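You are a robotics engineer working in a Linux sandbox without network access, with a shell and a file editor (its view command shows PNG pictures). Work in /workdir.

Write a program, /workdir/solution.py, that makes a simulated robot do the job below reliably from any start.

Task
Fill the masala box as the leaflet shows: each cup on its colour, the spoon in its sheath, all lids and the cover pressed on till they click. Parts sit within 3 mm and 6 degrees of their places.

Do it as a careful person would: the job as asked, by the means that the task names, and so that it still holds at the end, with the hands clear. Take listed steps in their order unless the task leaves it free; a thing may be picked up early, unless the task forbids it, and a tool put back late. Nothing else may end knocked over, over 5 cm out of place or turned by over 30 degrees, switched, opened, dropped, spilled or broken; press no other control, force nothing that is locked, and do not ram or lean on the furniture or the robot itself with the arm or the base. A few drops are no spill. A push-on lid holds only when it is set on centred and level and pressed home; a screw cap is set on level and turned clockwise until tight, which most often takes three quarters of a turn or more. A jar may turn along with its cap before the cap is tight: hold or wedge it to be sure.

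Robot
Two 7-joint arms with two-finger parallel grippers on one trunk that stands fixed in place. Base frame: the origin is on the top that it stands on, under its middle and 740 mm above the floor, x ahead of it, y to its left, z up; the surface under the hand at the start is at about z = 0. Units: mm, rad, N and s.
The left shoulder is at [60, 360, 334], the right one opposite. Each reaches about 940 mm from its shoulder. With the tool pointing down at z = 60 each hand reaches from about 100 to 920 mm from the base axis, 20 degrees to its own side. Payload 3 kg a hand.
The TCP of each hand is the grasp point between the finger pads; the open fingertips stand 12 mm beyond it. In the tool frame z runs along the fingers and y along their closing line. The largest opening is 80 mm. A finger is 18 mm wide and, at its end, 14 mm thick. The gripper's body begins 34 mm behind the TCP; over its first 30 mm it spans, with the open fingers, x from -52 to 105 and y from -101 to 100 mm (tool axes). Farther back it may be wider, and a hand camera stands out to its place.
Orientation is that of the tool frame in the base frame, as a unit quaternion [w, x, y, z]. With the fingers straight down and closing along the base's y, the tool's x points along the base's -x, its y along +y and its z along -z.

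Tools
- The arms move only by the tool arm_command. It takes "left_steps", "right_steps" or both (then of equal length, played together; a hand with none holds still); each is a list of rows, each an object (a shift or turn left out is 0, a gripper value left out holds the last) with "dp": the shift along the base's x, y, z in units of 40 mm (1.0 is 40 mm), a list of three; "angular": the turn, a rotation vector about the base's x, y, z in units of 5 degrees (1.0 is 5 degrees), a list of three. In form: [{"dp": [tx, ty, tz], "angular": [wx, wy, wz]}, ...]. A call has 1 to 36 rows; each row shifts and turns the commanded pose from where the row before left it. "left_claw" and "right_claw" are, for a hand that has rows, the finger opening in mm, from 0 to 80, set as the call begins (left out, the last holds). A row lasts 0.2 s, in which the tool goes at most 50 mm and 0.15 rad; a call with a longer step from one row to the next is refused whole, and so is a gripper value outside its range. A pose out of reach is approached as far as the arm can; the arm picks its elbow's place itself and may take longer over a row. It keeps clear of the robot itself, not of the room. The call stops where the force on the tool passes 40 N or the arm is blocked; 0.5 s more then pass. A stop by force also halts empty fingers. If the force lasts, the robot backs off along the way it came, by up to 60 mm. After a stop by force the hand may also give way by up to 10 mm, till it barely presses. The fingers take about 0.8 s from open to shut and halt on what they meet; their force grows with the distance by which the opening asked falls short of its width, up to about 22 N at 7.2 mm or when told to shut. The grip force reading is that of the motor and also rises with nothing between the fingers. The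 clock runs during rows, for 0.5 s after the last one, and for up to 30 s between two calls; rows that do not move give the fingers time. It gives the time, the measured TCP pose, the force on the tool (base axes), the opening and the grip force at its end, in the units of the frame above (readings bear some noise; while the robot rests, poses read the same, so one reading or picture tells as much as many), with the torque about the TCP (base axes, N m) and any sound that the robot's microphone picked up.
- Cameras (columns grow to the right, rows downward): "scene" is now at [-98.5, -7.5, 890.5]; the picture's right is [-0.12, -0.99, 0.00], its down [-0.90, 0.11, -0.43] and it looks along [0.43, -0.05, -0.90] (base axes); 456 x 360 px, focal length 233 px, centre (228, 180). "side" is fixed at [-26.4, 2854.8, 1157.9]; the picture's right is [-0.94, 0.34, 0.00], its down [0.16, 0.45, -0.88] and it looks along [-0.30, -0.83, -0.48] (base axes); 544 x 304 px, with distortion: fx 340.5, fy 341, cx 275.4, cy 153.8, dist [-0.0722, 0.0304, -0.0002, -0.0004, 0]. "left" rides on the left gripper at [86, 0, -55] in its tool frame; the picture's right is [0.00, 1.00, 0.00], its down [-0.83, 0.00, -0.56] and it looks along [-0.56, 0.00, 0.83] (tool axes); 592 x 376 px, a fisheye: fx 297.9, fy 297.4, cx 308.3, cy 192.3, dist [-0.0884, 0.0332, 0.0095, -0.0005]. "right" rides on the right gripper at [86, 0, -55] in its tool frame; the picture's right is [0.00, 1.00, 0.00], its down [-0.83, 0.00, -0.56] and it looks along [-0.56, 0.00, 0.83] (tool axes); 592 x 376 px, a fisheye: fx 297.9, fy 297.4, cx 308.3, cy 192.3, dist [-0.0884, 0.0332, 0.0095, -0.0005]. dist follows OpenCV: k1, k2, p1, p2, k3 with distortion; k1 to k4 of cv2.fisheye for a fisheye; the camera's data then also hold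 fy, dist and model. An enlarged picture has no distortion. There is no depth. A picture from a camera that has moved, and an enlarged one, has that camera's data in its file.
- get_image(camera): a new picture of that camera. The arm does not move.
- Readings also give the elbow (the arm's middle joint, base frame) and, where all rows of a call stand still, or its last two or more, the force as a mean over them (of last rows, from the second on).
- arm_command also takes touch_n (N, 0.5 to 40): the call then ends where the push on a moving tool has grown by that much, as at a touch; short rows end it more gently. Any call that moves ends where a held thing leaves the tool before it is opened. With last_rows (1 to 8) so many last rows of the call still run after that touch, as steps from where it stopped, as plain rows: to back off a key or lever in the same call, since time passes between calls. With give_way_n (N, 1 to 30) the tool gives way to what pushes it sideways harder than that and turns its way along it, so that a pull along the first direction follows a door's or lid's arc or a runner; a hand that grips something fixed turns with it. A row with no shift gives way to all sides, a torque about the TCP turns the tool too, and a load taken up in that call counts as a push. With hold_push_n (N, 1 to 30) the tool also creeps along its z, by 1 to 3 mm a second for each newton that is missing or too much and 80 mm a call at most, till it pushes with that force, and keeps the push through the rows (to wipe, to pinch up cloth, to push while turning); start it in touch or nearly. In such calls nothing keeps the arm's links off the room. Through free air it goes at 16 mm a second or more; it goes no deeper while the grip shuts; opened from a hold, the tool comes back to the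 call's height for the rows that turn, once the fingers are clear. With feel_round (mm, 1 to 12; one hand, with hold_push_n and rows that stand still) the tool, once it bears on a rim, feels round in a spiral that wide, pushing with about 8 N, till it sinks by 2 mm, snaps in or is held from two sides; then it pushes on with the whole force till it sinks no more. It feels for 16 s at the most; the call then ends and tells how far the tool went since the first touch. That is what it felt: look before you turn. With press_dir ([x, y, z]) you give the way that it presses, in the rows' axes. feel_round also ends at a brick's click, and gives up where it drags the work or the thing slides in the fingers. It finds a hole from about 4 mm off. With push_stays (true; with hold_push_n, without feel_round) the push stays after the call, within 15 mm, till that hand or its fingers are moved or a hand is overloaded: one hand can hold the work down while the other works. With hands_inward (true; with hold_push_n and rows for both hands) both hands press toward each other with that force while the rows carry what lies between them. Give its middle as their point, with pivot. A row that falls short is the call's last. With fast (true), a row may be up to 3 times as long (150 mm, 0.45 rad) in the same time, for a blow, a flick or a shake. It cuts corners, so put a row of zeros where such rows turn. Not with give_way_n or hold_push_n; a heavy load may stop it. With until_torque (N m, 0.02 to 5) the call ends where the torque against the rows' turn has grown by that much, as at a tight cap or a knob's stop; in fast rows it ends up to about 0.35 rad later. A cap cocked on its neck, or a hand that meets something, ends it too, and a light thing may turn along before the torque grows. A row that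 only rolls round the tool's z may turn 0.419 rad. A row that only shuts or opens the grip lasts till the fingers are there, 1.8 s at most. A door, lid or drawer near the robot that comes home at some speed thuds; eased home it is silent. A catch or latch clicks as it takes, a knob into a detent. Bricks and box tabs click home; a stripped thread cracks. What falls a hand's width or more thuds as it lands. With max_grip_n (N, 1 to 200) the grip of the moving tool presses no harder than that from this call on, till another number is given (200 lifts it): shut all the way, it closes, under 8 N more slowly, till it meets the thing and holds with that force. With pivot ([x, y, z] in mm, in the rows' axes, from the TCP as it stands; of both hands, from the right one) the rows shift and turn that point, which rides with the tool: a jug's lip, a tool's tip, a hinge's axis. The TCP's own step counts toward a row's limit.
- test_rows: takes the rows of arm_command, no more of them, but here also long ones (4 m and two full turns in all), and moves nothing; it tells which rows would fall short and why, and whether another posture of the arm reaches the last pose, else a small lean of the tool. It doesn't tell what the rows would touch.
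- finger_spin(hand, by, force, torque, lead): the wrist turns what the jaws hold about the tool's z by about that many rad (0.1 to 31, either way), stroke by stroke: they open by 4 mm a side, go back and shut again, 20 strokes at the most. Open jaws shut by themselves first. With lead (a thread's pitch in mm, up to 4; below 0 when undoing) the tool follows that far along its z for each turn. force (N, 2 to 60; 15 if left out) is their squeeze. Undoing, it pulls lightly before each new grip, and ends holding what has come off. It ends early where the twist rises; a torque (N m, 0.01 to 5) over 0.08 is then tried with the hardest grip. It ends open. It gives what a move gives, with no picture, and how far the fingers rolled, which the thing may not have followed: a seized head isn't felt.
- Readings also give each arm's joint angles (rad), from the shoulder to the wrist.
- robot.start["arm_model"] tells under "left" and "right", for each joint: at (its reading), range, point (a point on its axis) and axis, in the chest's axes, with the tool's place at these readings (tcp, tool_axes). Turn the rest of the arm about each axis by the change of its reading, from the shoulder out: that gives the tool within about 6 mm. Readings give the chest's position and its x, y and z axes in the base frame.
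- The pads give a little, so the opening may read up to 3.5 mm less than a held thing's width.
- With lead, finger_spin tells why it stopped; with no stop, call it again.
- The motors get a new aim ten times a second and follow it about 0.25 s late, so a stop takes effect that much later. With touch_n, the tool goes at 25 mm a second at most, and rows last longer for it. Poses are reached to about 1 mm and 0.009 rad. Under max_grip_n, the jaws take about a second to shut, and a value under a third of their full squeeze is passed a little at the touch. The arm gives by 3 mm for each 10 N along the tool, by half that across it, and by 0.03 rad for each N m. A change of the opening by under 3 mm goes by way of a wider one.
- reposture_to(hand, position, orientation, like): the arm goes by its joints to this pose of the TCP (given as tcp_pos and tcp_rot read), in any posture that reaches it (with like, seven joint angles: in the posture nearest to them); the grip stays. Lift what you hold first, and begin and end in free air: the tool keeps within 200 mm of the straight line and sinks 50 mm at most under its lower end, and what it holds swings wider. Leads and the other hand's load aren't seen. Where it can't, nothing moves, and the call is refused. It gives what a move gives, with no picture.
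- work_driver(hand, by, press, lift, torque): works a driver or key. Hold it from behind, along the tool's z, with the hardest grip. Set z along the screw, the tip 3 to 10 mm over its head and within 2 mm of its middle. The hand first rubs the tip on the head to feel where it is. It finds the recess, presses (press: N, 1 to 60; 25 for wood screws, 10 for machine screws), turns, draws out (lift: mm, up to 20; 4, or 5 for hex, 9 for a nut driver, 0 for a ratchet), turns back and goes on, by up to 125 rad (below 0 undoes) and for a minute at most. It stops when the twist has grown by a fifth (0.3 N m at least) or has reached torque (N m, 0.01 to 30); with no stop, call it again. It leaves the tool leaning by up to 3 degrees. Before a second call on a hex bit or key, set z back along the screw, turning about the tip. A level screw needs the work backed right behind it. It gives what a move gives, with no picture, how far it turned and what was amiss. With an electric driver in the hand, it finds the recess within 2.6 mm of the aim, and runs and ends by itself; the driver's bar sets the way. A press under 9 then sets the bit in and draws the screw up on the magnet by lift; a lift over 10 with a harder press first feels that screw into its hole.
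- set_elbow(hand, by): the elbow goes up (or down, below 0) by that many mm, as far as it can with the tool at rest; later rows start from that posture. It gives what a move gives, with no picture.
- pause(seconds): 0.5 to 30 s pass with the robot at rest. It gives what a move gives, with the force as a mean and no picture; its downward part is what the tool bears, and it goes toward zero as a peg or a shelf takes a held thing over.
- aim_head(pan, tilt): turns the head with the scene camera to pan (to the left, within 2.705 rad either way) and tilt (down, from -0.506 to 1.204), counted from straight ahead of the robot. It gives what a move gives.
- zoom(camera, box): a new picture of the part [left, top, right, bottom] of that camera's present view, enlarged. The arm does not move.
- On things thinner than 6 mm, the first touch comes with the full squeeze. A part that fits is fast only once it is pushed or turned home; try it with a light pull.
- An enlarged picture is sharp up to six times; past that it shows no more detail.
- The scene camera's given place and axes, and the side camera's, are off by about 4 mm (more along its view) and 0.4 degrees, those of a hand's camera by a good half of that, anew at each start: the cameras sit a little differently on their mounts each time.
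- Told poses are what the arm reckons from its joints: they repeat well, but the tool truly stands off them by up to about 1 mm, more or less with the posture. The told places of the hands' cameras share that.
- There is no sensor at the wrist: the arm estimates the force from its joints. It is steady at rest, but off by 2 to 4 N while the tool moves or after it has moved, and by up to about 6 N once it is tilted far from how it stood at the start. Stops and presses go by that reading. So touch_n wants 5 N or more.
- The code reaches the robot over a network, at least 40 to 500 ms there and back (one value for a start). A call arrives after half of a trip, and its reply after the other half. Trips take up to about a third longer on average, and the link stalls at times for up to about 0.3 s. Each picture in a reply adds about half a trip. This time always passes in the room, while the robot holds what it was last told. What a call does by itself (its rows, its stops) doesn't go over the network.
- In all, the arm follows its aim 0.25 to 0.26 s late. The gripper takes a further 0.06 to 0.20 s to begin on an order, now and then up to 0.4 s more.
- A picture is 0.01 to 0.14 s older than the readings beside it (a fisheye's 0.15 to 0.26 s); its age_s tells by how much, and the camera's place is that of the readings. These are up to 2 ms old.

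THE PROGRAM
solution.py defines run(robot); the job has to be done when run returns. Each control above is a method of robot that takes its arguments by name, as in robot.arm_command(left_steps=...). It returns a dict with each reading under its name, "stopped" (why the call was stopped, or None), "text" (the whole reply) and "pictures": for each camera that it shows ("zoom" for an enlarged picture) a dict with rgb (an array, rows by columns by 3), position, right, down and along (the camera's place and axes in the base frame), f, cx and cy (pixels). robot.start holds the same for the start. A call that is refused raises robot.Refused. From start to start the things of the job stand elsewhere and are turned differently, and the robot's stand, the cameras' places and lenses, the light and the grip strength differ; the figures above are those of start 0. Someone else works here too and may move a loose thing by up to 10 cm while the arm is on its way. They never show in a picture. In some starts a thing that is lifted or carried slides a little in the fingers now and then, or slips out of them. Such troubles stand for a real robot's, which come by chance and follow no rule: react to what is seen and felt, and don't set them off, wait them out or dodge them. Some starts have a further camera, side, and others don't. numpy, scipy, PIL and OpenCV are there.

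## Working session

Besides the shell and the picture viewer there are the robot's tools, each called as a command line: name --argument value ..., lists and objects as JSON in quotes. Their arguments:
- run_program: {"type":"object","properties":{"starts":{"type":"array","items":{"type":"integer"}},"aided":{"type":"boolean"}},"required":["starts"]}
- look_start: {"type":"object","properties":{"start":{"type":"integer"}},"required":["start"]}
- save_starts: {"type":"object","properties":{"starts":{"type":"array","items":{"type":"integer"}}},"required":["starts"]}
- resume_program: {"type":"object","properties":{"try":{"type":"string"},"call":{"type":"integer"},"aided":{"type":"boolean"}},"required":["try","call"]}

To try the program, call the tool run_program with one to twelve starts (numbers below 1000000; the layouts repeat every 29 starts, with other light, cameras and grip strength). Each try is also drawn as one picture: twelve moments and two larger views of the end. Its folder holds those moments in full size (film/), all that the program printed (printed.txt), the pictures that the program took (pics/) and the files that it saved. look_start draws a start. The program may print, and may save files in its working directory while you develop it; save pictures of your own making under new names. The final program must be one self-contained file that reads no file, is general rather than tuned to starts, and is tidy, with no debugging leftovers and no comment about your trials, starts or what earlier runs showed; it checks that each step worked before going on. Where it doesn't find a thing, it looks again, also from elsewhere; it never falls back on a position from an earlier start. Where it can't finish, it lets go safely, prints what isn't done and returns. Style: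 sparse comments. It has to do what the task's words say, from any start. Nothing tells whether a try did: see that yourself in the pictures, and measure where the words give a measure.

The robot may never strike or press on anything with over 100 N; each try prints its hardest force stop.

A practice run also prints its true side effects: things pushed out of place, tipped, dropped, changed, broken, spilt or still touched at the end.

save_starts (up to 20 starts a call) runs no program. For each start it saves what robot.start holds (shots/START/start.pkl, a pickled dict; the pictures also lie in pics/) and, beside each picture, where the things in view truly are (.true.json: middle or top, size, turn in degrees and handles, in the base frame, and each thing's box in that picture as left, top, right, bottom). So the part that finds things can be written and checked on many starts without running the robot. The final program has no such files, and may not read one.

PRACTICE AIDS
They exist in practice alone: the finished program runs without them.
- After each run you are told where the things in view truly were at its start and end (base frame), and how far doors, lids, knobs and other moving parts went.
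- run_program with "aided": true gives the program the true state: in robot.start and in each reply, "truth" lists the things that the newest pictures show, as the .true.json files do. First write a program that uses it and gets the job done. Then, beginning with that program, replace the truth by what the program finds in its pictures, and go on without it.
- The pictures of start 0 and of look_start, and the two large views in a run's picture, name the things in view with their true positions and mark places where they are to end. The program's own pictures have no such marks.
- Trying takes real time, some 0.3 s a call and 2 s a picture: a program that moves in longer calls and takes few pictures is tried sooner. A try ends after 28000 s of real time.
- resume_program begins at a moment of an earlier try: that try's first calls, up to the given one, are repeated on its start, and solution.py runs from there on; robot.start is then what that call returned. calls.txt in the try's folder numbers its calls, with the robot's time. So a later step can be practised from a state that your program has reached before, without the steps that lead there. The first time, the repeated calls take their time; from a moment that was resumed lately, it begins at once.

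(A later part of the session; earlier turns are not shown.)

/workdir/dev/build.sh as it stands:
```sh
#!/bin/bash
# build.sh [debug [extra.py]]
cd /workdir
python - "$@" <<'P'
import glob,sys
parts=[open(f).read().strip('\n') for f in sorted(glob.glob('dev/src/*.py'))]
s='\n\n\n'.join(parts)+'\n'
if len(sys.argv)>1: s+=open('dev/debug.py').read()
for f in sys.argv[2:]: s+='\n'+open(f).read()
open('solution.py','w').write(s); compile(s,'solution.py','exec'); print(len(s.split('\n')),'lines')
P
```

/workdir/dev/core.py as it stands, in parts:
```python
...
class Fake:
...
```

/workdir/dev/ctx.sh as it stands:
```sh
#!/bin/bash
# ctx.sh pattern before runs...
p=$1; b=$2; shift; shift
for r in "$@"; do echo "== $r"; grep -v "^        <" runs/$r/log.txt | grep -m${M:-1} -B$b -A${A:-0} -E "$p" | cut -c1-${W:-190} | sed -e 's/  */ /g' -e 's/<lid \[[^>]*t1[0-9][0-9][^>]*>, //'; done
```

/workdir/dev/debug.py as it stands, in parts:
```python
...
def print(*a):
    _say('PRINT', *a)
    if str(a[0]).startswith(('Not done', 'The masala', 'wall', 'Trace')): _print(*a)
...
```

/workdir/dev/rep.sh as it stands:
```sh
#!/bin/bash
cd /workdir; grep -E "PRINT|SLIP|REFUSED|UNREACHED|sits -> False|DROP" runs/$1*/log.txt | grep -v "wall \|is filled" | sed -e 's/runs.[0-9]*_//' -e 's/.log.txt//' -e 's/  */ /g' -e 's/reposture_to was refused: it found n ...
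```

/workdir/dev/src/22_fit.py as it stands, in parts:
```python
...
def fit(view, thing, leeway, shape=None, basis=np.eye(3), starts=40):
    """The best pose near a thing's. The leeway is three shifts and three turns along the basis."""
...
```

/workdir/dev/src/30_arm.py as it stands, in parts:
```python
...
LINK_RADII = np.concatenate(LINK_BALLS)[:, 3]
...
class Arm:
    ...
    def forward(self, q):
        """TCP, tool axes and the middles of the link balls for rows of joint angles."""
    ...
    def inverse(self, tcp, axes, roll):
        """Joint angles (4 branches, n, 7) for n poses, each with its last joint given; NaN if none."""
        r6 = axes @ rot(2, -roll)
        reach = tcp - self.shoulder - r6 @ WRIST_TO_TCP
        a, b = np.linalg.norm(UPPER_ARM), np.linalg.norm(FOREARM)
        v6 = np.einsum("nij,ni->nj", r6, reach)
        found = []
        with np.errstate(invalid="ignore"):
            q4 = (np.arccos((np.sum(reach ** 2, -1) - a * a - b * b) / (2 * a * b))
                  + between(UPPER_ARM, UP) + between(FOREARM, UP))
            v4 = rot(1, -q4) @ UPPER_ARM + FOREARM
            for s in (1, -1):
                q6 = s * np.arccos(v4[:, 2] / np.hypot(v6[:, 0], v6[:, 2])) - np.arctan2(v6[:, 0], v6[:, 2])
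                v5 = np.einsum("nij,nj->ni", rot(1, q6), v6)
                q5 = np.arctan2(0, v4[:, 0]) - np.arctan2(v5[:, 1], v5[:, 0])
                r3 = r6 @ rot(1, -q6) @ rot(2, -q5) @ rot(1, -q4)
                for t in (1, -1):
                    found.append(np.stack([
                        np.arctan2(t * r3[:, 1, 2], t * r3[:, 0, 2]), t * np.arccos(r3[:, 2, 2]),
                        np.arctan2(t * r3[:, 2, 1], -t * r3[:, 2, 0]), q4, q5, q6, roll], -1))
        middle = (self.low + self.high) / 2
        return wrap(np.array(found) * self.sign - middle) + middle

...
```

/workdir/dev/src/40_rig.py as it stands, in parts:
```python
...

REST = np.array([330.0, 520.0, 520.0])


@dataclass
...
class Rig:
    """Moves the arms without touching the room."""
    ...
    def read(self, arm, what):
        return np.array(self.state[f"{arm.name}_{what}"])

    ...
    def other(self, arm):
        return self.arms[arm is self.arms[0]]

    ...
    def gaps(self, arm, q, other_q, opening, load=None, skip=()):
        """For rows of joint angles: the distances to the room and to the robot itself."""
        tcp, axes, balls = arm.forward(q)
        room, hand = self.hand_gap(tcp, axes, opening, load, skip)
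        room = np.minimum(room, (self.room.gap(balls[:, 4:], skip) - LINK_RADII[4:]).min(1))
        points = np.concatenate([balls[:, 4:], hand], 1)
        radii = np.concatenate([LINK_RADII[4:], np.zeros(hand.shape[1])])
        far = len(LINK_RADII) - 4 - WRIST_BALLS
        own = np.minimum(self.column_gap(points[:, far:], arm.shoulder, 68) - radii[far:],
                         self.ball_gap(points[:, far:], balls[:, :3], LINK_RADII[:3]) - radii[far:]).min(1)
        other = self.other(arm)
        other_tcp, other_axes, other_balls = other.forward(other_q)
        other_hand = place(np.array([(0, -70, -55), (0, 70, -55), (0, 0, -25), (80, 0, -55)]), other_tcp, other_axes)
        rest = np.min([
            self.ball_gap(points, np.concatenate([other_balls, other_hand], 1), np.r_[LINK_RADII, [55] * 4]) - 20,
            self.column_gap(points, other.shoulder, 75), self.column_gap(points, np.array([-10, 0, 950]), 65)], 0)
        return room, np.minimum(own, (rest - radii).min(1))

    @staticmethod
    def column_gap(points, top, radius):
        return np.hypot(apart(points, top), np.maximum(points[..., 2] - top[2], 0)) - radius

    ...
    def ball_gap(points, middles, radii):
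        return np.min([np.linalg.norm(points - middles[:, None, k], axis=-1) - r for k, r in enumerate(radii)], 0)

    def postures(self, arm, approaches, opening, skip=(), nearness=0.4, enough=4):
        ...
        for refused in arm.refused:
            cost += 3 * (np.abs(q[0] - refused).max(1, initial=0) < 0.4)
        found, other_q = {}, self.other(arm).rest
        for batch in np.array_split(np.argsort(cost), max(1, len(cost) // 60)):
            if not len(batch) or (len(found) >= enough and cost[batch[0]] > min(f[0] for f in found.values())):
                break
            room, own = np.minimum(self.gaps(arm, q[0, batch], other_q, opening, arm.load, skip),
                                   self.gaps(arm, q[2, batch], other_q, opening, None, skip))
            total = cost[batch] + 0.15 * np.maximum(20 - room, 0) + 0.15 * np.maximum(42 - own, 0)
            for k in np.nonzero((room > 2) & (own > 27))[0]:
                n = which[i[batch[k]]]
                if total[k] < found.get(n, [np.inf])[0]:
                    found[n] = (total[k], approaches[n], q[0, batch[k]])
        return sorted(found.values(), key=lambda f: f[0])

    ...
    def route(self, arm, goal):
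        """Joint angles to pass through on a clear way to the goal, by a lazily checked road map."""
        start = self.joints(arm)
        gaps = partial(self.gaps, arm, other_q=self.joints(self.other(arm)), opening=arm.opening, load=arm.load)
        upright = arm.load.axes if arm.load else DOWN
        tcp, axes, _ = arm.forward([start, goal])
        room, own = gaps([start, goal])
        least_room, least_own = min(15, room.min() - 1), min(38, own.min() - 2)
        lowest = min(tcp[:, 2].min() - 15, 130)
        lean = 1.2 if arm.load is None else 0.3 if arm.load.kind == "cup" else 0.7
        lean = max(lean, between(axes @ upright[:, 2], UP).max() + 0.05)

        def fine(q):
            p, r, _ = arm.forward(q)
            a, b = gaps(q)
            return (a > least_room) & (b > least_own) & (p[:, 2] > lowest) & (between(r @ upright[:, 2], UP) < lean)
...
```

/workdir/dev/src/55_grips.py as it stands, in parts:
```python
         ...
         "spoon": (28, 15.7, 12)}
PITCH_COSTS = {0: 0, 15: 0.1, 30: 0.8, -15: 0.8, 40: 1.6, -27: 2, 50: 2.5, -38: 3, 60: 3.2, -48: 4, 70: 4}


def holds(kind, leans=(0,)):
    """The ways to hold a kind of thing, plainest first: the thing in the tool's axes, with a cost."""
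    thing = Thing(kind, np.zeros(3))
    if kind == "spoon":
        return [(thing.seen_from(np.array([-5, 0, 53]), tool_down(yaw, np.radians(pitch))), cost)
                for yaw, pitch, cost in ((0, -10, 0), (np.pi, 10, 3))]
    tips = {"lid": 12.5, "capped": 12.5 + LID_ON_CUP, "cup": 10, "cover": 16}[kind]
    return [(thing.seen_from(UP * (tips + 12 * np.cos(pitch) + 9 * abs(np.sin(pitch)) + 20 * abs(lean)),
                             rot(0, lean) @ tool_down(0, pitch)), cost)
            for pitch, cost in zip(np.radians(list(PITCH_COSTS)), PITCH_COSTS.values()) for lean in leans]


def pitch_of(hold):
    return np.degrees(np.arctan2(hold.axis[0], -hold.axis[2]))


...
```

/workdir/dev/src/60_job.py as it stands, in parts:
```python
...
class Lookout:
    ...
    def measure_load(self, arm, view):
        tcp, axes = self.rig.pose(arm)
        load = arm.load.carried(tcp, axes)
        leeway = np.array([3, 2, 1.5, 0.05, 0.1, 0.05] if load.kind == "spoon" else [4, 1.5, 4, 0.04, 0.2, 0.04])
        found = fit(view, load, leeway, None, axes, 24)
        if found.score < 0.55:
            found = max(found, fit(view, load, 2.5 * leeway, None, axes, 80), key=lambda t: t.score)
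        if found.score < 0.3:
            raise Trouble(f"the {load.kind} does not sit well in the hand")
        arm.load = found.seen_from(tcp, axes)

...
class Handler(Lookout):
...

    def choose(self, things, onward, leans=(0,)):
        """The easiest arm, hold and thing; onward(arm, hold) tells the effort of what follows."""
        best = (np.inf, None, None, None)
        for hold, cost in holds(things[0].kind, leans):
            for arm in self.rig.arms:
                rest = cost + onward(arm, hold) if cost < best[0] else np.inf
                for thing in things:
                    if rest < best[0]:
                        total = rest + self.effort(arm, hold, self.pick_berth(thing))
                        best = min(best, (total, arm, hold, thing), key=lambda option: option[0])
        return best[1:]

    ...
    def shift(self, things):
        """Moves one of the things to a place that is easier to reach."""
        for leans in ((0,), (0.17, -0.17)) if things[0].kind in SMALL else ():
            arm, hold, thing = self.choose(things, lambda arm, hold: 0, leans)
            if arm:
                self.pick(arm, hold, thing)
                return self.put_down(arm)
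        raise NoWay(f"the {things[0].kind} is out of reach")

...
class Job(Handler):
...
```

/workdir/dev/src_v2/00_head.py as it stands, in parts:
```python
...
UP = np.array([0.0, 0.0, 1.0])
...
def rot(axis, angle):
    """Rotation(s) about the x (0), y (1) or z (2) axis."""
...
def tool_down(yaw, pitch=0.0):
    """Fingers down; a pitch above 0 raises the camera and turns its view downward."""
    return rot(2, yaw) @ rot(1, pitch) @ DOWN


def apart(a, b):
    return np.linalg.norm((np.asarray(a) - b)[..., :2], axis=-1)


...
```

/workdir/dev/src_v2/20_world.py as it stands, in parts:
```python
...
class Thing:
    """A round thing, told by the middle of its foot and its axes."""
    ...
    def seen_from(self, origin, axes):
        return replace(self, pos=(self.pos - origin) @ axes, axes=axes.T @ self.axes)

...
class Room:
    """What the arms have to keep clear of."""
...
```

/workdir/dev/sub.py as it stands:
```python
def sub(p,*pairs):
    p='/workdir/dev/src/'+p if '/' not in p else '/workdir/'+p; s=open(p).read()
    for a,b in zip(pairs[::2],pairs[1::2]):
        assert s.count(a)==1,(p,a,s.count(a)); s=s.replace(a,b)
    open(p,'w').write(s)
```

```bash
cd /workdir; cat dev/core.py dev/probe.py dev/t37.py dev/t38.py dev/t39.py; dev/rep.sh 017
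```

```text
import glob as _g, pickle, time, os, sys
for _f in sorted(_g.glob('/workdir/dev/src/*.py')): exec(compile(open(_f).read(),_f,'exec'))
np.set_printoptions(precision=2,suppress=True,linewidth=160)
def truth_things(T):
    out=[]
    for t in T:
        k={'masala box':'box','cup lid':'lid','spice spoon':'spoon','window cover':'cover'}.get(t['name'],'cup' if t['name'].endswith(' cup') else None)
        if k: out.append(Thing(k,np.array(t['centre'])-[0,0,SIZE[k][1]/2],axes=rot(2,np.radians(t['yaw']+90)),spice=t['name'].split()[0] if k=='cup' else None))
    return out
def all_truth(s):
    import json
    seen={}
    for f in _g.glob(f'/workdir/shots/{s%29}/pics/*.true.json'):
        for t in json.load(open(f))['things']: seen[(t['name'],tuple(t['centre']))]=t
    return list(seen.values())
OFFS={s:0 for s in (0,7,11,20,23)}; OFFS.update({s:-200 for s in (2,6,10,14,15,18,22,24,25)}); OFFS[27]=-150
def truth_room(s):
    o=OFFS.get(s%29,-100); dx=-50 if s%29==27 else 0
    return Room(truth_things(all_truth(s)),800+dx,-720+o,(545+dx,-255+o,165+o))
class Fake:
    Refused=RuntimeError
    def __init__(s,n): s.start=pickle.load(open(f'/workdir/shots/{n}/start.pkl','rb'))
def which_start(robot):
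    p=np.array(robot.start['left_tcp_pos'])
    box=[t for t in robot.start['truth'] if t['name']=='salt cup'][0]['centre']
    return min(range(29),key=lambda s:np.linalg.norm(np.array([t for t in all_truth(s) if t['name']=='salt cup'][0]['centre'])-box))
def extra(s): return [l for l in s['text'].split('\n') if not l.startswith(('left_','right_','chest','head','time','left j','right j'))]
def park(rig,arm):
    p=np.array([380,560,380.]) if arm.name=='left' else np.array([390,-470,400.])
    rig.travel(arm,rig.postures(arm,[Approach(tool_down(0),p,p)],nearness=0)[0][2])
def keep(name,r,cam,rig=None):
    p=r['pictures'][cam]
    cv2.imwrite(name+'.png',p['rgb'][...,::-1])
    pickle.dump(dict(pic=p,truth=r.get('truth'),state=rig and {k:v for k,v in rig.state.items() if k!='pictures'}),open(name+'.pkl','wb'))
    return p
def run(robot):
    import re, pickle, time
    rig = Rig(robot, Room()); R = np.random.default_rng(int(abs(robot.start['left_tcp_pos'][0]) * 10)); out = []
    t0 = time.time()
    for arm in rig.arms: rig.park(arm)
    for arm in rig.arms: rig.grip(arm, 30)
    for rep in range(14):
        for arm in rig.arms:
            base = rig.arms[int(R.random() < 0.5)].shoulder * [1, 1, 0]
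            own = base[1] * arm.shoulder[1] > 0
            phi = R.uniform(-1.3, 1.3) if own else np.sign(arm.shoulder[1]) * R.uniform(-0.3, 1.4)
            d = rot(2, phi)[:, 0]
            yaw0 = phi + R.choice([0, 0, np.pi, R.uniform(-np.pi, np.pi)])
            pitch0 = R.uniform(0.1, 0.9) * np.cos(yaw0 - phi)
            p = base + 300 * d + 190 * UP
            try: rig.go(arm, [pose_only(tool_down(yaw0, pitch0), p)])
            except Trouble as e: continue
            here, now = rig.pose(arm)
            for k in range(28):
                ph = phi + R.uniform(-0.3, 0.3); d = rot(2, ph)[:, 0]
                axes = tool_down(yaw0 + R.uniform(-0.6, 0.6), pitch0 + R.uniform(-0.35, 0.35))
                z = R.choice([27, 27, 40, 60, 90, 130])
                a, b = base + 270 * d + z * UP, base + 60 * d + z * UP
                spin = Rotation.from_matrix(axes @ now.T).as_rotvec()
                rows = [{'dp': ((a - here) / 40).tolist(), 'angular': (np.degrees(spin) / 5).tolist()}] + [{'dp': ((b - a) / 40 / 35).tolist()}] * 35
                try: text = robot.test_rows(**{arm.name + '_steps': rows})['text']
                except robot.Refused as e: text = 'refused ' + str(e)
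                out.append(dict(arm=arm.name, base=base, a=a, b=b, axes=axes, q=rig.joints(arm), oq=rig.joints(rig.other(arm)), text=text))
            pickle.dump(out, open('probe.pkl', 'wb'))
        if time.time() - t0 > 700: break
    _print(len(out), [o['text'] for o in out[:3]])
exec(open('/workdir/dev/core.py').read())
import re, collections
D=sum((pickle.load(open(f,'rb')) for f in _g.glob('/workdir/runs/018_*/probe.pkl')),[])
rig=Rig(Fake(0),Room()); P=[]
for o in D:
    m=re.search(r'\(row (\d+): (.*?); short by ([\d.]+) mm and ([\d.]+) rad',o['text'])
    if not m: P.append(dict(o,why=o['text'][:30],row=0)); continue
    row=int(m[1]); s=float(m[3]); d=unit(o['b']-o['a'])
    P.append(dict(o,why=m[2],row=row,p=o['a']+d*((row-1)*6-s),rad=float(m[4]),own=o['base'][1]*(1 if o['arm']=='left' else -1)>0))
print(collections.Counter((p['why'],p.get('own'),p['row']>1) for p in P))
B=[p for p in P if p['row']>1 and 'meet' in p['why'] and p['rad']<.01]
pickle.dump(B,open('/workdir/dev/probe.pkl','wb'))
if __name__=='__main__':
  pts=np.vstack([HAND_BODY,finger_points(30)])
  for own in (True,False):
    for why in set(p['why'] for p in B):
        S=[p for p in B if p['own']==own and p['why']==why]
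        if not S: continue
        W=np.array([place(pts,p['p'],p['axes'])-p['base'] for p in S]); r=np.hypot(W[...,0],W[...,1]); k=r.argmin(1); n=np.arange(len(S))
        near=W[n,k]; print(own,why,len(S))
        for lo,hi in ((0,40),(40,70),(70,110),(110,150),(150,200),(200,300)):
            m=(near[:,2]>lo)&(near[:,2]<=hi)
            if m.sum(): print('  z',lo,hi,m.sum(),np.percentile(r[n,k][m],[0,10,50,90,100]).round(0),'fingers',(k[m]>=len(HAND_BODY)).mean().round(2))
exec(open('/workdir/dev/core.py').read())
from scipy.optimize import least_squares
B=pickle.load(open('/workdir/dev/probe.pkl','rb'))
pts=np.vstack([HAND_BODY,finger_points(30)])
W=np.array([place(pts,p['p'],p['axes'])-p['base'] for p in B]); own=np.array([p['own'] for p in B]); body=np.array(['body' in p['why'] for p in B])
def model(x,W=W):
    r,h,m,r2,cx=x
    side=np.hypot(W[...,0]-cx,W[...,1])-r; up=W[...,2]-h
    foot=np.hypot(np.maximum(side,0),np.maximum(up,0))+np.minimum(np.maximum(side,up),0)-m
    col=np.hypot(W[...,0],W[...,1])-r2
    return foot,col
def res(x,m):
    f,c=model(x); return np.minimum(f,c).min(1)[m]
for m,name in ((body,'body'),(body&own,'own'),(body&~own,'other base'),(~body,'other arm')):
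    s=least_squares(res,[80,140,20,65,0],args=(m,),loss='cauchy',f_scale=2); print(name,s.x,np.percentile(s.fun,[0,2,10,25,50,75,90,98]))
s=least_squares(res,[80,140,20,65,0],args=(body,),loss='cauchy',f_scale=2)
f,c=model(s.x); g=np.minimum(f,c); k=g.argmin(1); n=np.arange(len(B)); e=g[n,k]; N=W[n,k]; isfoot=f[n,k]<c[n,k]
part=np.where(k>=len(HAND_BODY),'finger',np.where(k>=90,np.where(pts[k,0]>0,'camera','back'),'palm'))
for p in set(part):
  for ft in (True,False):
    for b in (True,False):
        m=(part==p)&(isfoot==ft)&(body==b)
        if m.sum(): print(p,'foot' if ft else 'col','body' if b else 'arm',m.sum(),np.percentile(e[m],[0,10,50,90,100]).round(0))
ph=np.degrees(np.arctan2(N[:,1],N[:,0]))
for lo in range(-90,90,20):
    m=body&isfoot&(np.abs(ph)>=0)&(ph>lo)&(ph<=lo+20)&(part=='palm')
    if m.sum(): print(lo,m.sum(),np.percentile(e[m],[10,50,90]).round(0))
exec(open('/workdir/dev/core.py').read())
import re
rig=Rig(Fake(0),Room()); seen=[]
def foot(P,base):
    side,up=apart(P,base)-104,P[...,2]-155
    return np.hypot(np.maximum(side,0),np.maximum(up,0))+np.minimum(np.maximum(side,up),0)
for f in sorted(_g.glob('/workdir/runs/01[67]*/log.txt')):
    for l in open(f):
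        if 'REFUSED' in l:
            arm=rig.arms['right' in l.split('reposture')[0]]
            a,b=[np.array(eval(x)) for x in re.findall(r'\[[-\d., ]*,[-\d., ]*\]',l)[:2]]
            if any(np.abs(b-s).max()<.08 for s in seen): continue
            seen.append(b)
            tcp,axes,balls=arm.forward(b); hand=place(np.vstack([HAND_BODY,finger_points(30)]),tcp,axes)[0]; balls=balls[0]
            base=min(rig.arms,key=lambda x:apart(x.shoulder,tcp[0])).shoulder
            ob=rig.other(arm).forward(rig.other(arm).rest)[2][0]
            bb=np.linalg.norm(balls[4:,None]-ob,axis=-1)-LINK_RADII[4:,None]-LINK_RADII
            hb=(np.linalg.norm(hand[:,None]-ob,axis=-1)-LINK_RADII).min()
            sb=np.linalg.norm(balls[7:,None]-balls[:4],axis=-1)-LINK_RADII[7:,None]-LINK_RADII[:4]
            print(f[14:26],l[:4],arm.name[0],tcp[0].round(0),'foot hand %.0f balls %.0f'%(foot(hand,base).min(),(foot(balls[7:],base)-LINK_RADII[7:]).min()),'col hand %.0f balls %.0f'%((apart(hand,base)-62).min(),(apart(balls[7:],base)-62-LINK_RADII[7:]).min()),'other balls %.0f hand %.0f'%(bb.min(),hb),'self %.0f'%sb.min(),'lowball %.0f'%(balls[4:,2]-LINK_RADII[4:]).min(),'dq %.1f'%np.abs(a-b).max())
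start12:[258 402] REFUSED left noway [0.08, 0.15, 0.46, 1.77, -0.39, 1.39, -1.26] [0.77, 1.04, 0.83, 1.28, -0.78, 1.14, -2.0] [593.7 133.3 377.6] [ 24
start12:[259 404] REFUSED left noway [0.45, 0.59, 0.61, 1.53, -0.56, 1.26, -1.64] [0.77, 1.04, 0.83, 1.28, -0.78, 1.14, -2.0] [ 494.3 -159.9 256.2] [ 
start12:[260 405] REFUSED left noway [0.61, 0.81, 0.72, 1.41, -0.67, 1.19, -1.82] [0.77, 1.04, 0.83, 1.28, -0.78, 1.14, -2.0] [ 381.6 -276.8 193.6] [ 
start12:[260 405] REFUSED left noway [0.61, 0.81, 0.72, 1.41, -0.67, 1.19, -1.82] [0.77, 1.04, 0.83, 1.28, -0.78, 1.14, -1.48] [ 381.6 -276.8 193.6] [
start12:[261 408] REFUSED left noway [0.7, 0.92, 0.75, 1.35, -0.7, 1.16, -1.66] [0.77, 1.04, 0.83, 1.28, -0.78, 1.14, -1.48] [ 316.4 -322.4 162.8] [ 2
start12:[261 408] REFUSED left noway [0.7, 0.92, 0.75, 1.35, -0.7, 1.16, -1.66] [0.74, 0.98, 0.79, 1.32, -0.74, 1.15, -1.57] [ 316.4 -322.4 162.8] [ 2
start12:[261 408] REFUSED left noway [0.7, 0.92, 0.75, 1.35, -0.7, 1.16, -1.66] [0.77, 1.04, 0.83, 1.28, -0.78, 1.14, -0.95] [ 316.4 -322.4 162.8] [ 2
start12:[261 408] REFUSED left noway [0.7, 0.92, 0.75, 1.35, -0.7, 1.16, -1.66] [0.74, 0.98, 0.79, 1.32, -0.74, 1.15, -1.3] [ 316.4 -322.4 162.8] [ 28
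start12:[262 410] REFUSED left noway [0.75, 0.93, 0.73, 1.33, -0.69, 1.15, -1.5] [0.74, 0.98, 0.79, 1.32, -0.74, 1.15, -1.3] [ 300.4 -332.6 154.7] [ 2
start12:[263 413] REFUSED left noway [0.71, 1.08, 0.78, 1.18, -0.75, 1.16, -0.47] [0.77, 1.04, 0.83, 1.28, -0.78, 1.14, 0.97] [ 343.3 -341.8 126. ] [ 
start12:[264 415] REFUSED left noway [0.76, 1.04, 0.76, 1.24, -0.72, 1.13, 0.24] [0.77, 1.04, 0.83, 1.28, -0.78, 1.14, 0.97] [ 295.4 -352.2 128.1] [ 2
start12:[264 415] REFUSED left noway [0.76, 1.04, 0.76, 1.24, -0.72, 1.13, 0.24] [0.77, 1.04, 0.8, 1.26, -0.75, 1.14, 0.6] [ 295.4 -352.2 128.1] [ 270
start12:[264 415] PRINT turmeric cup capped and seated: no clear way for the left arm
start13:[299 452] REFUSED right noway [0.97, 1.05, -1.62, 2.78, 1.06, 1.2, -1.14] [2.43, -1.16, -1.47, 2.71, -1.12, 1.44, 0.7] [ 234.3 -603.3 130.7] [
start13:[299 452] REFUSED right noway [0.97, 1.05, -1.62, 2.78, 1.06, 1.2, -1.14] [1.7, -0.05, -1.55, 2.75, -0.03, 1.32, -0.22] [ 234.3 -603.3 130.7] 
start13:[300 454] REFUSED right noway [1.33, 0.48, -1.58, 2.77, 0.5, 1.26, -0.67] [1.7, -0.05, -1.55, 2.75, -0.03, 1.32, -0.22] [ 264.4 -436.1 117.6] 
start13:[300 454] REFUSED right noway [1.33, 0.48, -1.58, 2.77, 0.5, 1.26, -0.67] [1.73, -0.2, -1.57, 2.62, -0.17, 0.78, 0.47] [ 264.4 -436.1 117.6] [
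start17:[295 436] REFUSED left noway [0.17, 0.18, 0.33, 1.62, -0.13, 1.35, 0.68] [1.0, 1.1, 0.51, 0.99, -0.22, 1.07, 1.87] [616.8 93.6 418.4] [ 249.6 
start17:[296 438] REFUSED left noway [0.59, 0.65, 0.42, 1.3, -0.18, 1.22, 1.27] [1.0, 1.1, 0.51, 0.99, -0.22, 1.07, 1.87] [ 512.8 -214.8 292.7] [ 249.
start17:[297 439] REFUSED left noway [0.83, 0.87, 0.42, 1.14, -0.16, 1.14, 1.55] [1.0, 1.1, 0.51, 0.99, -0.22, 1.07, 1.87] [ 394.2 -334.8 215.1] [ 249
start17:[297 439] PRINT fenugreek cup capped and seated: noway
start17:[333 503] REFUSED right noway [-1.86, 0.09, -0.04, 2.76, -2.7, -0.5, -2.67] [-0.48, 0.06, 0.05, 2.71, -1.35, -0.16, -2.91] [ 69.6 -563.2 118.4
start17:[335 507] REFUSED right noway [-0.49, 0.06, 0.06, 2.7, -1.41, -0.16, -2.85] [0.91, 0.02, 0.14, 2.67, -0.0, 0.18, -3.15] [ 481.2 -423.3 149.9] 
start20:[391 598] UNREACHED right way [197.6 327.7 33.8] lean 23 yaw 163 [0.48, 0.97, 0.93, 1.73, -0.53, 0.69, -1.31]
start20:[393 600] UNREACHED right way [197.6 327.7 33.8] lean 23 yaw 163 [0.48, 0.96, 0.93, 1.72, -0.52, 0.71, -1.31]
start20:[396 604] UNREACHED right way [197.6 327.7 33.8] lean 27 yaw 146 [0.66, 0.72, 0.68, 1.96, -0.22, 0.28, -1.17]
start20:[399 608] UNREACHED right way [197.6 327.7 33.8] lean 21 yaw 171 [0.39, 1.28, 1.23, 1.54, -0.9, 1.08, -1.29]
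start20:[402 612] UNREACHED right way [197.6 327.7 33.8] lean 30 yaw 138 [0.6, 0.75, 0.7, 2.01, -0.62, 0.15, -0.68]
start20:[405 616] UNREACHED right way [197.6 327.7 33.8] lean 24 yaw 154 [0.25, 1.3, 1.25, 1.78, -1.16, 0.82, -0.83]
start20:[405 616] PRINT coriander cup capped and seated: no clear way for the right arm
start20:[416 647] UNREACHED right way [197.9 327.7 32.6] lean 43 yaw -7 [0.87, 0.9, 0.38, 1.43, 0.5, 1.08, 1.0]
start20:[419 651] UNREACHED right way [197.9 327.7 32.6] lean 44 yaw -14 [0.5, 0.98, 0.82, 1.66, 0.16, 0.75, 1.24]
start20:[421 653] UNREACHED right way [197.9 327.7 32.6] lean 43 yaw -0 [0.62, 1.23, 0.9, 1.18, -0.16, 1.28, 1.25]
start20:[423 655] UNREACHED right way [197.9 327.7 32.6] lean 46 yaw -21 [0.63, 0.8, 0.65, 1.82, 0.65, 0.57, 0.99]
start20:[423 655] PRINT coriander cup capped and seated: the right arm cannot get there
start20:[475 733] UNREACHED left way [197.8 325.9 31.8] lean 43 yaw -6 [-1.55, 0.85, 1.51, 2.83, -0.77, 1.4, 0.77]
start20:[477 735] UNREACHED left way [197.8 325.9 31.8] lean 42 yaw 0 [-1.73, 1.27, 1.44, 2.81, -0.96, 1.65, 0.99]
start20:[479 737] UNREACHED left way [197.8 325.9 31.8] lean 46 yaw -20 [-1.23, 0.42, 1.57, 2.84, -0.56, 1.25, 0.52]
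start20:[481 739] UNREACHED left way [197.8 325.9 31.8] lean 48 yaw -27 [-1.11, 0.97, 1.45, 2.78, -0.93, 1.65, 0.85]
start20:[484 748] UNREACHED left way [197.8 325.9 31.8] lean 44 yaw -13 [1.72, -1.19, -1.69, 2.78, -0.97, 1.71, 0.96]
start20:[486 750] UNREACHED left way [197.8 325.9 31.8] lean 43 yaw 7 [1.26, -1.32, -1.72, 2.82, -0.96, 1.63, 1.0]
start20:[486 750] PRINT coriander cup capped and seated: the left arm cannot get there
start20:[534 822] UNREACHED right way [197.8 326.1 32.1] lean 44 yaw -13 [0.28, 1.26, 1.12, 1.67, -0.4, 0.78, 1.56]
start20:[534 822] PRINT coriander cup capped and seated: no clear way for the right arm
start24:[275 422] REFUSED left noway [0.73, -0.02, 0.04, 2.64, -0.01, 0.52, 0.07] [0.94, 0.55, 0.36, 1.92, 0.09, 0.79, 1.19] [369. 64.8 152.2] [ 209.4
start24:[276 424] REFUSED left noway [0.87, 0.26, 0.16, 2.28, 0.06, 0.65, 0.62] [0.94, 0.55, 0.36, 1.92, 0.09, 0.79, 1.19] [321.9 -93.6 137. ] [ 209.4
start24:[277 425] REFUSED left noway [0.92, 0.4, 0.24, 2.1, 0.08, 0.72, 0.9] [0.94, 0.55, 0.36, 1.92, 0.09, 0.79, 1.19] [ 271.8 -167.4 127. ] [ 209.4 
start26:[315 522] PRINT fenugreek cup capped and seated: the right arm cannot get there
start26:[323 546] REFUSED left noway [0.18, 0.03, 0.24, 1.88, 0.05, 1.25, -1.16] [1.0, 0.8, 0.36, 1.51, 0.1, 0.86, -1.79] [575. 124.1 389.7] [ 213.2 -
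start26:[324 549] REFUSED left noway [0.56, 0.42, 0.34, 1.7, 0.06, 1.06, -1.47] [1.0, 0.8, 0.36, 1.51, 0.1, 0.86, -1.79] [ 472.7 -153.7 267.8] [ 213.2
start26:[325 551] REFUSED left noway [0.76, 0.61, 0.37, 1.6, 0.07, 0.96, -1.62] [1.0, 0.8, 0.36, 1.51, 0.1, 0.86, -1.79] [ 358.7 -264.8 198.2] [ 213.2
start26:[325 551] REFUSED left noway [0.76, 0.61, 0.37, 1.6, 0.07, 0.96, -1.62] [0.66, 1.14, 0.97, 1.31, -0.6, 1.15, -1.58] [ 358.7 -264.8 198.2] [ 21
start26:[326 553] REFUSED left noway [0.7, 0.88, 0.68, 1.46, -0.27, 1.06, -1.6] [0.66, 1.14, 0.97, 1.31, -0.6, 1.15, -1.58] [ 266.3 -309.3 138.9] [ 21
start26:[327 555] REFUSED left noway [0.68, 1.01, 0.82, 1.39, -0.43, 1.1, -1.6] [0.66, 1.14, 0.97, 1.31, -0.6, 1.15, -1.58] [ 234. -328.3 126.3] [ 213
start26:[329 558] UNREACHED left way [ 199.6 -347.2 32. ] lean 21 yaw -163 [0.58, 0.96, 0.87, 1.64, -0.5, 0.73, -1.31]
start26:[329 558] PRINT fenugreek cup capped and seated: noway
start26:[380 657] UNREACHED left way [ 202.5 -345.3 32.2] lean 41 yaw 7 [0.99, 0.91, 0.25, 1.35, 0.56, 1.11, 0.99]
start26:[380 657] PRINT fenugreek cup capped and seated: the left arm cannot get there
start26:[430 744] REFUSED left noway [0.13, 0.15, 0.37, 1.69, -0.12, 1.45, -1.21] [0.95, 1.04, 0.56, 1.12, -0.21, 1.27, -1.9] [582.2 111. 400.1] [ 215
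start26:[431 746] REFUSED left noway [0.53, 0.59, 0.48, 1.4, -0.18, 1.36, -1.55] [0.95, 1.04, 0.56, 1.12, -0.21, 1.27, -1.9] [ 473.9 -172.6 276.1] [ 2
start26:[432 749] REFUSED left noway [0.74, 0.82, 0.52, 1.26, -0.2, 1.32, -1.73] [0.95, 1.04, 0.56, 1.12, -0.21, 1.27, -1.9] [ 358.9 -281.8 203.4] [ 2
start26:[435 758] UNREACHED left way [ 202.2 -345.4 33.4] lean 18 yaw -180 [0.53, 1.43, 1.36, 1.27, -1.05, 1.36, -1.42]
start26:[437 761] UNREACHED left way [ 202.2 -345.4 33.4] lean 23 yaw -155 [0.3, 1.32, 1.27, 1.7, -1.2, 0.87, -0.82]
start26:[437 761] PRINT fenugreek cup capped and seated: no clear way for the left arm
start26:[490 858] REFUSED left noway [0.15, -0.02, 0.24, 2.02, 0.27, 1.07, -1.23] [0.92, 0.7, 0.4, 1.78, 0.52, 0.52, -1.91] [566.1 111.3 370.1] [ 220.
start26:[491 860] REFUSED left noway [0.52, 0.34, 0.34, 1.9, 0.38, 0.8, -1.56] [0.92, 0.7, 0.4, 1.78, 0.52, 0.52, -1.91] [ 461.8 -150.7 251.4] [ 220.5
start26:[492 862] REFUSED left noway [0.74, 0.52, 0.34, 1.84, 0.47, 0.67, -1.75] [0.92, 0.7, 0.4, 1.78, 0.52, 0.52, -1.91] [ 354.5 -252.6 186.9] [ 220
start26:[546 970] PRINT coriander cup capped and seated: the lid is out of reach
start26:[549 976] PRINT coriander cup capped and seated: the lid is out of reach
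start26:[592 1047] PRINT coriander cup capped and seated: the lid is out of reach
start26:[636 1118] PRINT coriander cup capped and seated: the lid is out of reach
start26:[681 1191] PRINT coriander cup capped and seated: the lid is out of reach
start26:[723 1265] PRINT coriander cup capped and seated: the lid is out of reach
start26:[766 1341] PRINT coriander cup capped and seated: the lid is out of reach
start26:[767 1349] PRINT Not done: coriander cup capped and seated; cover pressed on
```

```bash
cd /workdir; grep -B6 -A3 "SLIP" runs/01[2467]*/log.txt | cut -c1-220 | sed -e 's/runs.//' -e 's/.log.txt//' -e 's/  */ /g'; python dev/t38.py
```

```text
016_start5-[169 250] measure -> <lid [398.7 243.1 11.5] t0.0 s0.70> err [ 0.7 0.1 -0.5] tilt 0
016_start5-[172 256] lower -> -0.5 way [398.7 243.1 36. ] lean 0 yaw 50 off [-0. -0.9 -0.5] F [-2.2 0.3 -0.4]
016_start5-[173 257] grip -> 12.5 
016_start5-[174 259] ! arm_command ['heard: thud']
016_start5-[174 259] press_on (right, B<cup chilli [253.2 214.7 12.5] t0.0 s0.77>, 12)
016_start5-[175 260] ! reposture_to stopped (right hand): the held thing left the tool; the commanded pose is now the measured one []
016_start5:[175 260] SLIP right reposture_to [390.9 243.9 131.9]
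016_start5-[175 260] PRINT chilli cup capped and seated: the lid slipped out of the right hand
016_start5-[175 260] clear_hands ()
016_start5-[176 261] grip -> 25.9 
body [152.07 200.67 -46.95  60.51  -2.52] [-21.37 -11.14  -6.66  -3.03   0.04   1.99   5.79  54.69]
own [152.1  196.42 -46.49  75.06  -3.76] [-21.35 -13.55  -7.03  -2.68   0.45   3.5   40.58  69.45]
other base [ 573.35  625.73 -469.64   60.42   -0.66] [-13.51  -8.75  -6.21  -3.14  -0.25   1.45   2.82   5.36]
other arm [ 145517.8   145560.95 -145396.97      65.82     -18.47] [-15.86 -12.2   -8.14  -2.64   1.13  10.6   27.36  55.  ]
back foot body 124 [ -9.  -1.   2.  58. 105.]
back foot arm 52 [-3.  1. 16. 36. 59.]
palm foot body 122 [-21. -11.  -5.  20.  70.]
palm foot arm 54 [-9. -5. 10. 46. 76.]
camera foot body 403 [-13.  -5.  -0.   3.  55.]
camera foot arm 73 [-8. -2.  4. 34. 64.]
camera col body 8 [-1. -1.  1. 50. 50.]
camera col arm 31 [-6. -3.  6. 14. 38.]
finger foot body 239 [-21.  -7.   0.   3.  51.]
finger foot arm 32 [-3.  0.  2.  9. 20.]
-90 5 [-6. -5. 56.]
-70 5 [-7. -6. -4.]
-50 17 [-8. -5.  8.]
-30 25 [-8. -4.  3.]
-10 27 [-9. -6. 13.]
10 18 [-11.  -2.  23.]
30 12 [-15.  -6.  19.]
50 8 [-16.  -6.  18.]
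70 2 [-10.  -7.  -3.]
```

```bash
cd /workdir; grep -H "slipped" runs/*/log.txt runs/*/printed.txt | cut -c1-200; grep -H "thud" runs/*/log.txt | cut -c1-160; ls runs/017_start12; ls runs/014_start4; cat runs/017_start12/printed.txt | head
```

```text
runs/014_start22/log.txt:[390 656] PRINT fenugreek cup capped and seated: the capped slipped out of the left hand
runs/014_start22/log.txt:[548 946] PRINT cover pressed on: the cover slipped out of the right hand
runs/014_start4/log.txt:[407 697] PRINT coriander cup capped and seated: the capped slipped out of the left hand
runs/016_start5/log.txt:[175 260] PRINT chilli cup capped and seated: the lid slipped out of the right hand
runs/016_start5/log.txt:[174 259]     ! arm_command  ['heard: thud']
calls.txt
film
film.png
log.txt
pics
printed.txt
shots.pkl
solution.py
calls.txt
film
film.png
log.txt
pics
printed.txt
shots.pkl
solution.py
The masala box is filled and closed.
wall 1024 cpu 81 calls 389 rss 190
```

```bash
cd /workdir; W=200 A=3 M=2 dev/ctx.sh slipped 7 014_start22 014_start4; sed -n '405,409p' runs/014_start4/calls.txt | cut -c1-250; sed -n '388,391p;546,549p' runs/014_start22/calls.txt | cut -c1-250
```

```text
== 014_start22
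[381 643] choose -> (left, <capped [-14.6 0. 54.5] t165.0 s0.00>, <capped fenugreek [335.6 18.9 11.7] t0.3 s0.69>) pitch 15
[381 643] pick (left, <capped [-14.6 0. 54.5] t165.0 s0.00>, <capped fenugreek [335.6 18.9 11.7] t0.3 s0.69>)
[382 645] grip -> 30.4 
[386 648] measure -> <capped fenugreek [339.4 15.8 12.2] t0.0 s0.76> err [-1.6 -1.2 -0.3] tilt 0
[388 653] lower -> 0.3 way [339.4 15.8 68.7] lean 15 yaw -60 off [ 0.2 -0.1 0.3] F [-2.8 -1.4 2.8]
[389 654] grip -> 12.2 
[390 656] ! arm_command stopped in row 7 (left hand): the held thing left the tool; the commanded pose is now the measured one []
[390 656] PRINT fenugreek cup capped and seated: the capped slipped out of the left hand
[390 656] clear_hands ()
[391 658] grip -> 25.9 
[391 658] survey ()
--
[538 927] choose -> (right, <cover [-7.7 0. 28.9] t165.0 s0.00>, <cover [ 416.7 -545.1 14. ] t0.7 s0.79>) pitch 15
[538 927] pick (right, <cover [-7.7 0. 28.9] t165.0 s0.00>, <cover [ 416.7 -545.1 14. ] t0.7 s0.79>)
[539 929] grip -> 45.5 
[544 936] measure -> <cover [ 417.3 -544.4 14.6] t0.4 s0.71> 
[546 942] lower -> -0.6 way [ 417.5 -544.5 44.5] lean 15 yaw -20 off [ 0.4 -0.5 -0.6] F [-0.2 0. -0.2]
[547 944] grip -> 26.9 
[548 946] ! arm_command stopped in row 9 (right hand): the held thing left the tool; the commanded pose is now the measured one []
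[548 946] PRINT cover pressed on: the cover slipped out of the right hand
[548 946] clear_hands ()
[549 948] grip -> 25.9 
[549 948] survey ()
== 014_start4
[397 681] pick (left, <capped [-14.6 0. 54.5] t165.0 s0.00>, <capped coriander [364.3 59.8 10. ] t0.5 s0.59>)
[398 683] grip -> 29.6 
[402 686] measure -> <capped coriander [369.6 60. 12. ] t0.0 s0.80> err [ 0.6 -1. -0.5] tilt 0
[404 691] lower -> 0.2 way [369.6 60. 68.4] lean 15 yaw -40 off [0.3 0.1 0.2] F [-1.9 -0.1 0. ]
[405 692] grip -> 12.5 
[406 694] set_in (left, B<box [ 397.3 -189.9 0.2] t0.0 y-0.9 s0.74>)
[407 697] ! reposture_to stopped (left hand): the held thing left the tool; the commanded pose is now the measured one []
[407 697] PRINT coriander cup capped and seated: the capped slipped out of the left hand
[407 697] clear_hands ()
[408 698] grip -> 26.0 
[408 698] survey ()
405 692.0 s arm_command
406 694.1 s arm_command
407 696.7 s reposture_to
408 697.8 s arm_command
409 701.1 s reposture_to
388 652.7 s arm_command
389 654.0 s arm_command
390 656.3 s arm_command
391 657.6 s arm_command
546 941.9 s arm_command
547 943.8 s arm_command
548 946.5 s arm_command
549 947.9 s arm_command
```

```bash
cd /workdir; python dev/t39.py; python - <<'P'
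exec(open('/workdir/dev/core.py').read())
rig=Rig(Fake(0),Room())
for a in rig.arms: print(a.rest, a.low, a.high); print(a.forward(a.rest)[2][0].round(0))
P
```

```text
016_start14/ [281 l [312. -80. 138.] foot hand 171 balls 243 col hand 207 balls 260 other balls 200 hand 172 self 144 lowball 222 dq 1.4
016_start3/l [250 r [ 446. -164.  117.] foot hand 257 balls 161 col hand 297 balls 128 other balls 427 hand 434 self 115 lowball 212 dq 1.0
016_start3/l [280 l [258. 350. 112.] foot hand 59 balls 142 col hand 79 balls 136 other balls 607 hand 547 self 87 lowball 191 dq 0.9
016_start3/l [282 l [258. 344. 113.] foot hand 59 balls 141 col hand 77 balls 142 other balls 589 hand 533 self 90 lowball 193 dq 0.4
016_start3/l [284 l [255. 362. 111.] foot hand 55 balls 136 col hand 73 balls 139 other balls 641 hand 574 self 84 lowball 188 dq 0.3
016_start3/l [353 l [254. 330. 114.] foot hand 57 balls 139 col hand 73 balls 138 other balls 548 hand 508 self 87 lowball 194 dq 0.1
016_start5/l [348 l [ 204. -245.  119.] foot hand 29 balls 107 col hand 51 balls 107 other balls 68 hand 71 self 195 lowball 214 dq 1.1
016_start6/l [350 l [ 253. -351.  110.] foot hand 43 balls 114 col hand 60 balls 127 other balls 82 hand 91 self 203 lowball 164 dq 1.0
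016_start6/l [351 l [ 250. -327.  112.] foot hand 31 balls 119 col hand 54 balls 139 other balls 90 hand 85 self 200 lowball 187 dq 0.2
016_start8/l [195 l [493. 343. 122.] foot hand 228 balls 243 col hand 269 balls 139 other balls 455 hand 621 self 125 lowball 222 dq 1.2
017_start12/ [258 l [ 251. -360.  135.] foot hand 41 balls 107 col hand 75 balls 78 other balls 55 hand 101 self 222 lowball 235 dq 0.9
017_start12/ [260 l [ 251. -360.  135.] foot hand 43 balls 107 col hand 77 balls 78 other balls 55 hand 100 self 222 lowball 235 dq 0.3
017_start12/ [261 l [ 280. -341.  145.] foot hand 71 balls 131 col hand 104 balls 103 other balls 77 hand 112 self 221 lowball 245 dq 0.1
017_start12/ [261 l [ 251. -360.  135.] foot hand 41 balls 107 col hand 75 balls 78 other balls 55 hand 75 self 222 lowball 235 dq 0.7
017_start12/ [261 l [ 280. -341.  145.] foot hand 71 balls 131 col hand 103 balls 103 other balls 77 hand 111 self 221 lowball 245 dq 0.4
017_start12/ [263 l [ 251. -360.  135.] foot hand 27 balls 107 col hand 50 balls 78 other balls 55 hand 87 self 222 lowball 235 dq 1.4
017_start12/ [264 l [ 269. -357.  132.] foot hand 16 balls 115 col hand 53 balls 96 other balls 72 hand 92 self 222 lowball 232 dq 0.4
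017_start13/ [299 r [208. -84. 147.] foot hand 144 balls 216 col hand 164 balls 112 other balls 255 hand 269 self 69 lowball 242 dq 2.2
017_start13/ [299 r [ 250. -326.  132.] foot hand 72 balls 169 col hand 112 balls 109 other balls 453 hand 518 self 110 lowball 174 dq 1.1
017_start13/ [300 r [ 430. -274.  137.] foot hand 203 balls 262 col hand 231 balls 129 other balls 500 hand 547 self 126 lowball 232 dq 1.1
017_start17/ [295 l [ 250. -412.  132.] foot hand 32 balls 123 col hand 70 balls 110 other balls 72 hand 89 self 224 lowball 227 dq 1.2
017_start17/ [333 r [ 483. -424.  149.] foot hand 207 balls 148 col hand 244 balls 108 other balls 507 hand 657 self 104 lowball 235 dq 1.4
017_start17/ [335 r [294.  49. 163.] foot hand 195 balls 291 col hand 232 balls 295 other balls 237 hand 190 self 120 lowball 258 dq 1.4
017_start26/ [323 l [ 218. -339.  121.] foot hand 33 balls 100 col hand 63 balls 98 other balls 61 hand 94 self 215 lowball 213 dq 0.8
017_start26/ [325 l [ 212. -348.  122.] foot hand 29 balls 96 col hand 55 balls 90 other balls 78 hand 92 self 221 lowball 215 dq 0.7
017_start26/ [430 l [ 217. -352.  120.] foot hand 28 balls 96 col hand 58 balls 94 other balls 65 hand 99 self 224 lowball 212 dq 0.9
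017_start26/ [490 l [ 225. -320.  118.] foot hand 46 balls 115 col hand 81 balls 131 other balls 86 hand 107 self 201 lowball 196 dq 0.8
[-0.53 -0.74  0.    2.26  0.    1.63 -0.53] [-2.86 -1.73 -2.86  0.1  -2.86 -0.58 -3.65] [2.86 1.73 2.86 3.04 2.86 3.12 2.08]
[[  29.  412.  334.]
 [  90.  309.  334.]
 [   2.  326.  408.]
 [ -56.  291.  481.]
 [-100.  330.  623.]
 [ -44.  235.  623.]
 [  19.  336.  711.]
 [  82.  374.  716.]
 [ 121.  466.  720.]
 [ 173.  514.  724.]
 [ 219.  535.  727.]
 [ 254.  475.  727.]
 [ 330.  520.  727.]
 [ 330.  520.  667.]]
[-0.54 -0.74 -0.    2.26  0.    1.63 -0.54] [-2.86 -1.73 -2.86  0.1  -2.86 -0.58 -3.65] [2.86 1.73 2.86 3.04 2.86 3.12 2.08]
[[  91. -308.  334.]
 [  29. -411.  334.]
 [   2. -325.  408.]
 [ -56. -291.  481.]
 [ -43. -235.  623.]
 [ -99. -329.  623.]
 [  19. -336.  711.]
 [  83. -373.  716.]
 [ 182. -362.  720.]
 [ 250. -385.  724.]
 [ 290. -415.  727.]
 [ 254. -475.  727.]
 [ 330. -520.  727.]
 [ 330. -520.  667.]]
```

```bash
cd /workdir; cp -r dev/src dev/src_v3; python - <<'P'
import sys; sys.path.insert(0,'dev')
from sub import sub
sub('40_rig.py',
'''        """For rows of joint angles: the distances to the room and to the robot itself."""''',
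'''        """For rows of joint angles: the distances to the room and to what the robot keeps free round itself."""''',
'''        own = np.minimum(self.column_gap(points[:, far:], arm.shoulder, 68) - radii[far:],
                         self.ball_gap(points[:, far:], balls[:, :3], LINK_RADII[:3]) - radii[far:]).min(1)
''','''        own = np.minimum(self.base_gap(points[:, far:], arm.shoulder),
                         self.ball_gap(points[:, far:], balls[:, :3], LINK_RADII[:3]) - 27) - radii[far:]
''',
'''np.r_[LINK_RADII, [55] * 4]) - 20,
            self.column_gap(points, other.shoulder, 75), self.column_gap(points, np.array([-10, 0, 950]), 65)], 0)
        return room, np.minimum(own, (rest - radii).min(1))
''','''np.r_[LINK_RADII, [55] * 4]) - 72,
            self.base_gap(points, other.shoulder) - 4, self.column_gap(points, MAST_TOP, 92)], 0)
        return room, np.minimum(own.min(1), (rest - radii).min(1))

    def base_gap(self, points, shoulder):
        foot = np.maximum(apart(points, shoulder) - 104, points[..., 2] - 155)
        return np.minimum(foot, self.column_gap(points, shoulder, 80))
''',
'REST = np.array([330.0, 520.0, 520.0])\n','REST = np.array([330.0, 520.0, 520.0])\nMAST_TOP = np.array([-10.0, 0.0, 950.0])\n',
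'0.15 * np.maximum(42 - own, 0)','0.2 * np.maximum(12 - own, 0)',
'(own > 27)','(own > 0)',
'min(38, own.min() - 2)','min(11, own.min() - 2)')
sub('55_grips.py',
'''def holds(kind, leans=(0,)):''','''def holds(kind, awkward=False):''',
'''    return [(thing.seen_from(UP * (tips + 12 * np.cos(pitch) + 9 * abs(np.sin(pitch)) + 20 * abs(lean)),
                             rot(0, lean) @ tool_down(0, pitch)), cost)
            for pitch, cost in zip(np.radians(list(PITCH_COSTS)), PITCH_COSTS.values()) for lean in leans]
''','''    found = []
    for pitch, cost in PITCH_COSTS.items():
        c, s = np.cos(np.radians(pitch)), abs(np.sin(np.radians(pitch)))
        for lean, shy in ((0, 3), (0.17, 0), (-0.17, 0), (0.17, 3), (-0.17, 3)) if awkward else ((0, 0),):
            tcp = [np.sign(pitch) * (max(12 * s - 9 * c, 0) + shy), 0, tips + 12 * c + 9 * s + 20 * abs(lean)]
            found.append((thing.seen_from(np.array(tcp), rot(0, lean) @ tool_down(0, np.radians(pitch))), cost + shy / 3))
    return found
''',
'50: 2.5, -38: 3, 60: 3.2, -48: 4, 70: 4}','50: 2.5, -38: 3, 58: 3.2, -48: 4, 70: 4}')
sub('60_job.py',
'def choose(self, things, onward, leans=(0,)):','def choose(self, things, onward, awkward=False):',
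'holds(things[0].kind, leans)','holds(things[0].kind, awkward)',
'for leans in ((0,), (0.17, -0.17)) if','for awkward in (False, True) if',
'lambda arm, hold: 0, leans)','lambda arm, hold: 0, awkward)',
'''            found = max(found, fit(view, load, 2.5 * leeway, None, axes, 80), key=lambda t: t.score)
''','''            shifted = fit(view, load, 2.5 * leeway, None, axes, 80)
            found = shifted if shifted.score > found.score + 0.1 else found
''')
P
cat > dev/t40.py <<'P'
exec(open('/workdir/dev/core.py').read())
job=Job(Fake(0)); job.room.floor=np.zeros((2,2,3)); job.room.back_wall=800; job.room.right_wall=-820; job.room.leaflet=(545,-355,65)
kind=sys.argv[1]
for side in (-1,):
  for r in (110,113,118,125,135,150,170):
    out=[]
    for phi in (-60,0,60):
      for z,tilt,az in ((0,0,0),(12,0,0),(6,20,0),(6,20,180),(6,20,90)):
        d=rot(2,np.radians(phi))[:,0]; t=Thing(kind,np.array([60,360*side,z])+r*d,axes=rot(2,np.radians(phi+az))@rot(1,np.radians(tilt)))
        job.room.things=[t]
        for awk in (False,True):
            a,h,_=job.choose([t],lambda a,h:0,awk)
            if a: break
        out.append('%s%d%s'%(a.name[0],round(pitch_of(h)),'*'*awk) if a else '--')
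      out.append('|')
    print(r,' '.join(out),flush=True)
P
time python dev/t40.py lid
```

```text
110 r58* r70 r40 -- r58* | r58* r70 r40 -- -- | r58* r70 r40 -- -- |
113 r58 r58 r40 -- r58* | r58 r58 r40 -- r58* | r58 r58 r40 -- r58* |
118 r58 r58 r40 -- r-38 | r58 r58 l-15 -- r50* | r58 r58 l-15 -- r58* |
125 r58 r58 r30 -- r50 | r58 r58 l-15 -- l-38 | r58 r58 l-15 -- r50 |
135 r50 r50 r30 r70 r50 | r50 l-38 l30 r70 l-27 | r50 l-38 r30 r70 l-38 |
150 r50 r50 r30 r70 r40 | l-27 l-27 l15 l70 l-15 | l-27 l-27 l0 l70 l40 |
170 r40 r50 r30 r70 r0 | l-15 l-15 l15 l-38 l-15 | l40 l40 l0 l-48 l30 |
real	5m4.198s
user	5m0.274s
sys	0m0.613s
```

```bash
cd /workdir; rm -rf runs/00[3-9]_* runs/010_*; dev/build.sh debug
```

```text
1735 lines
```

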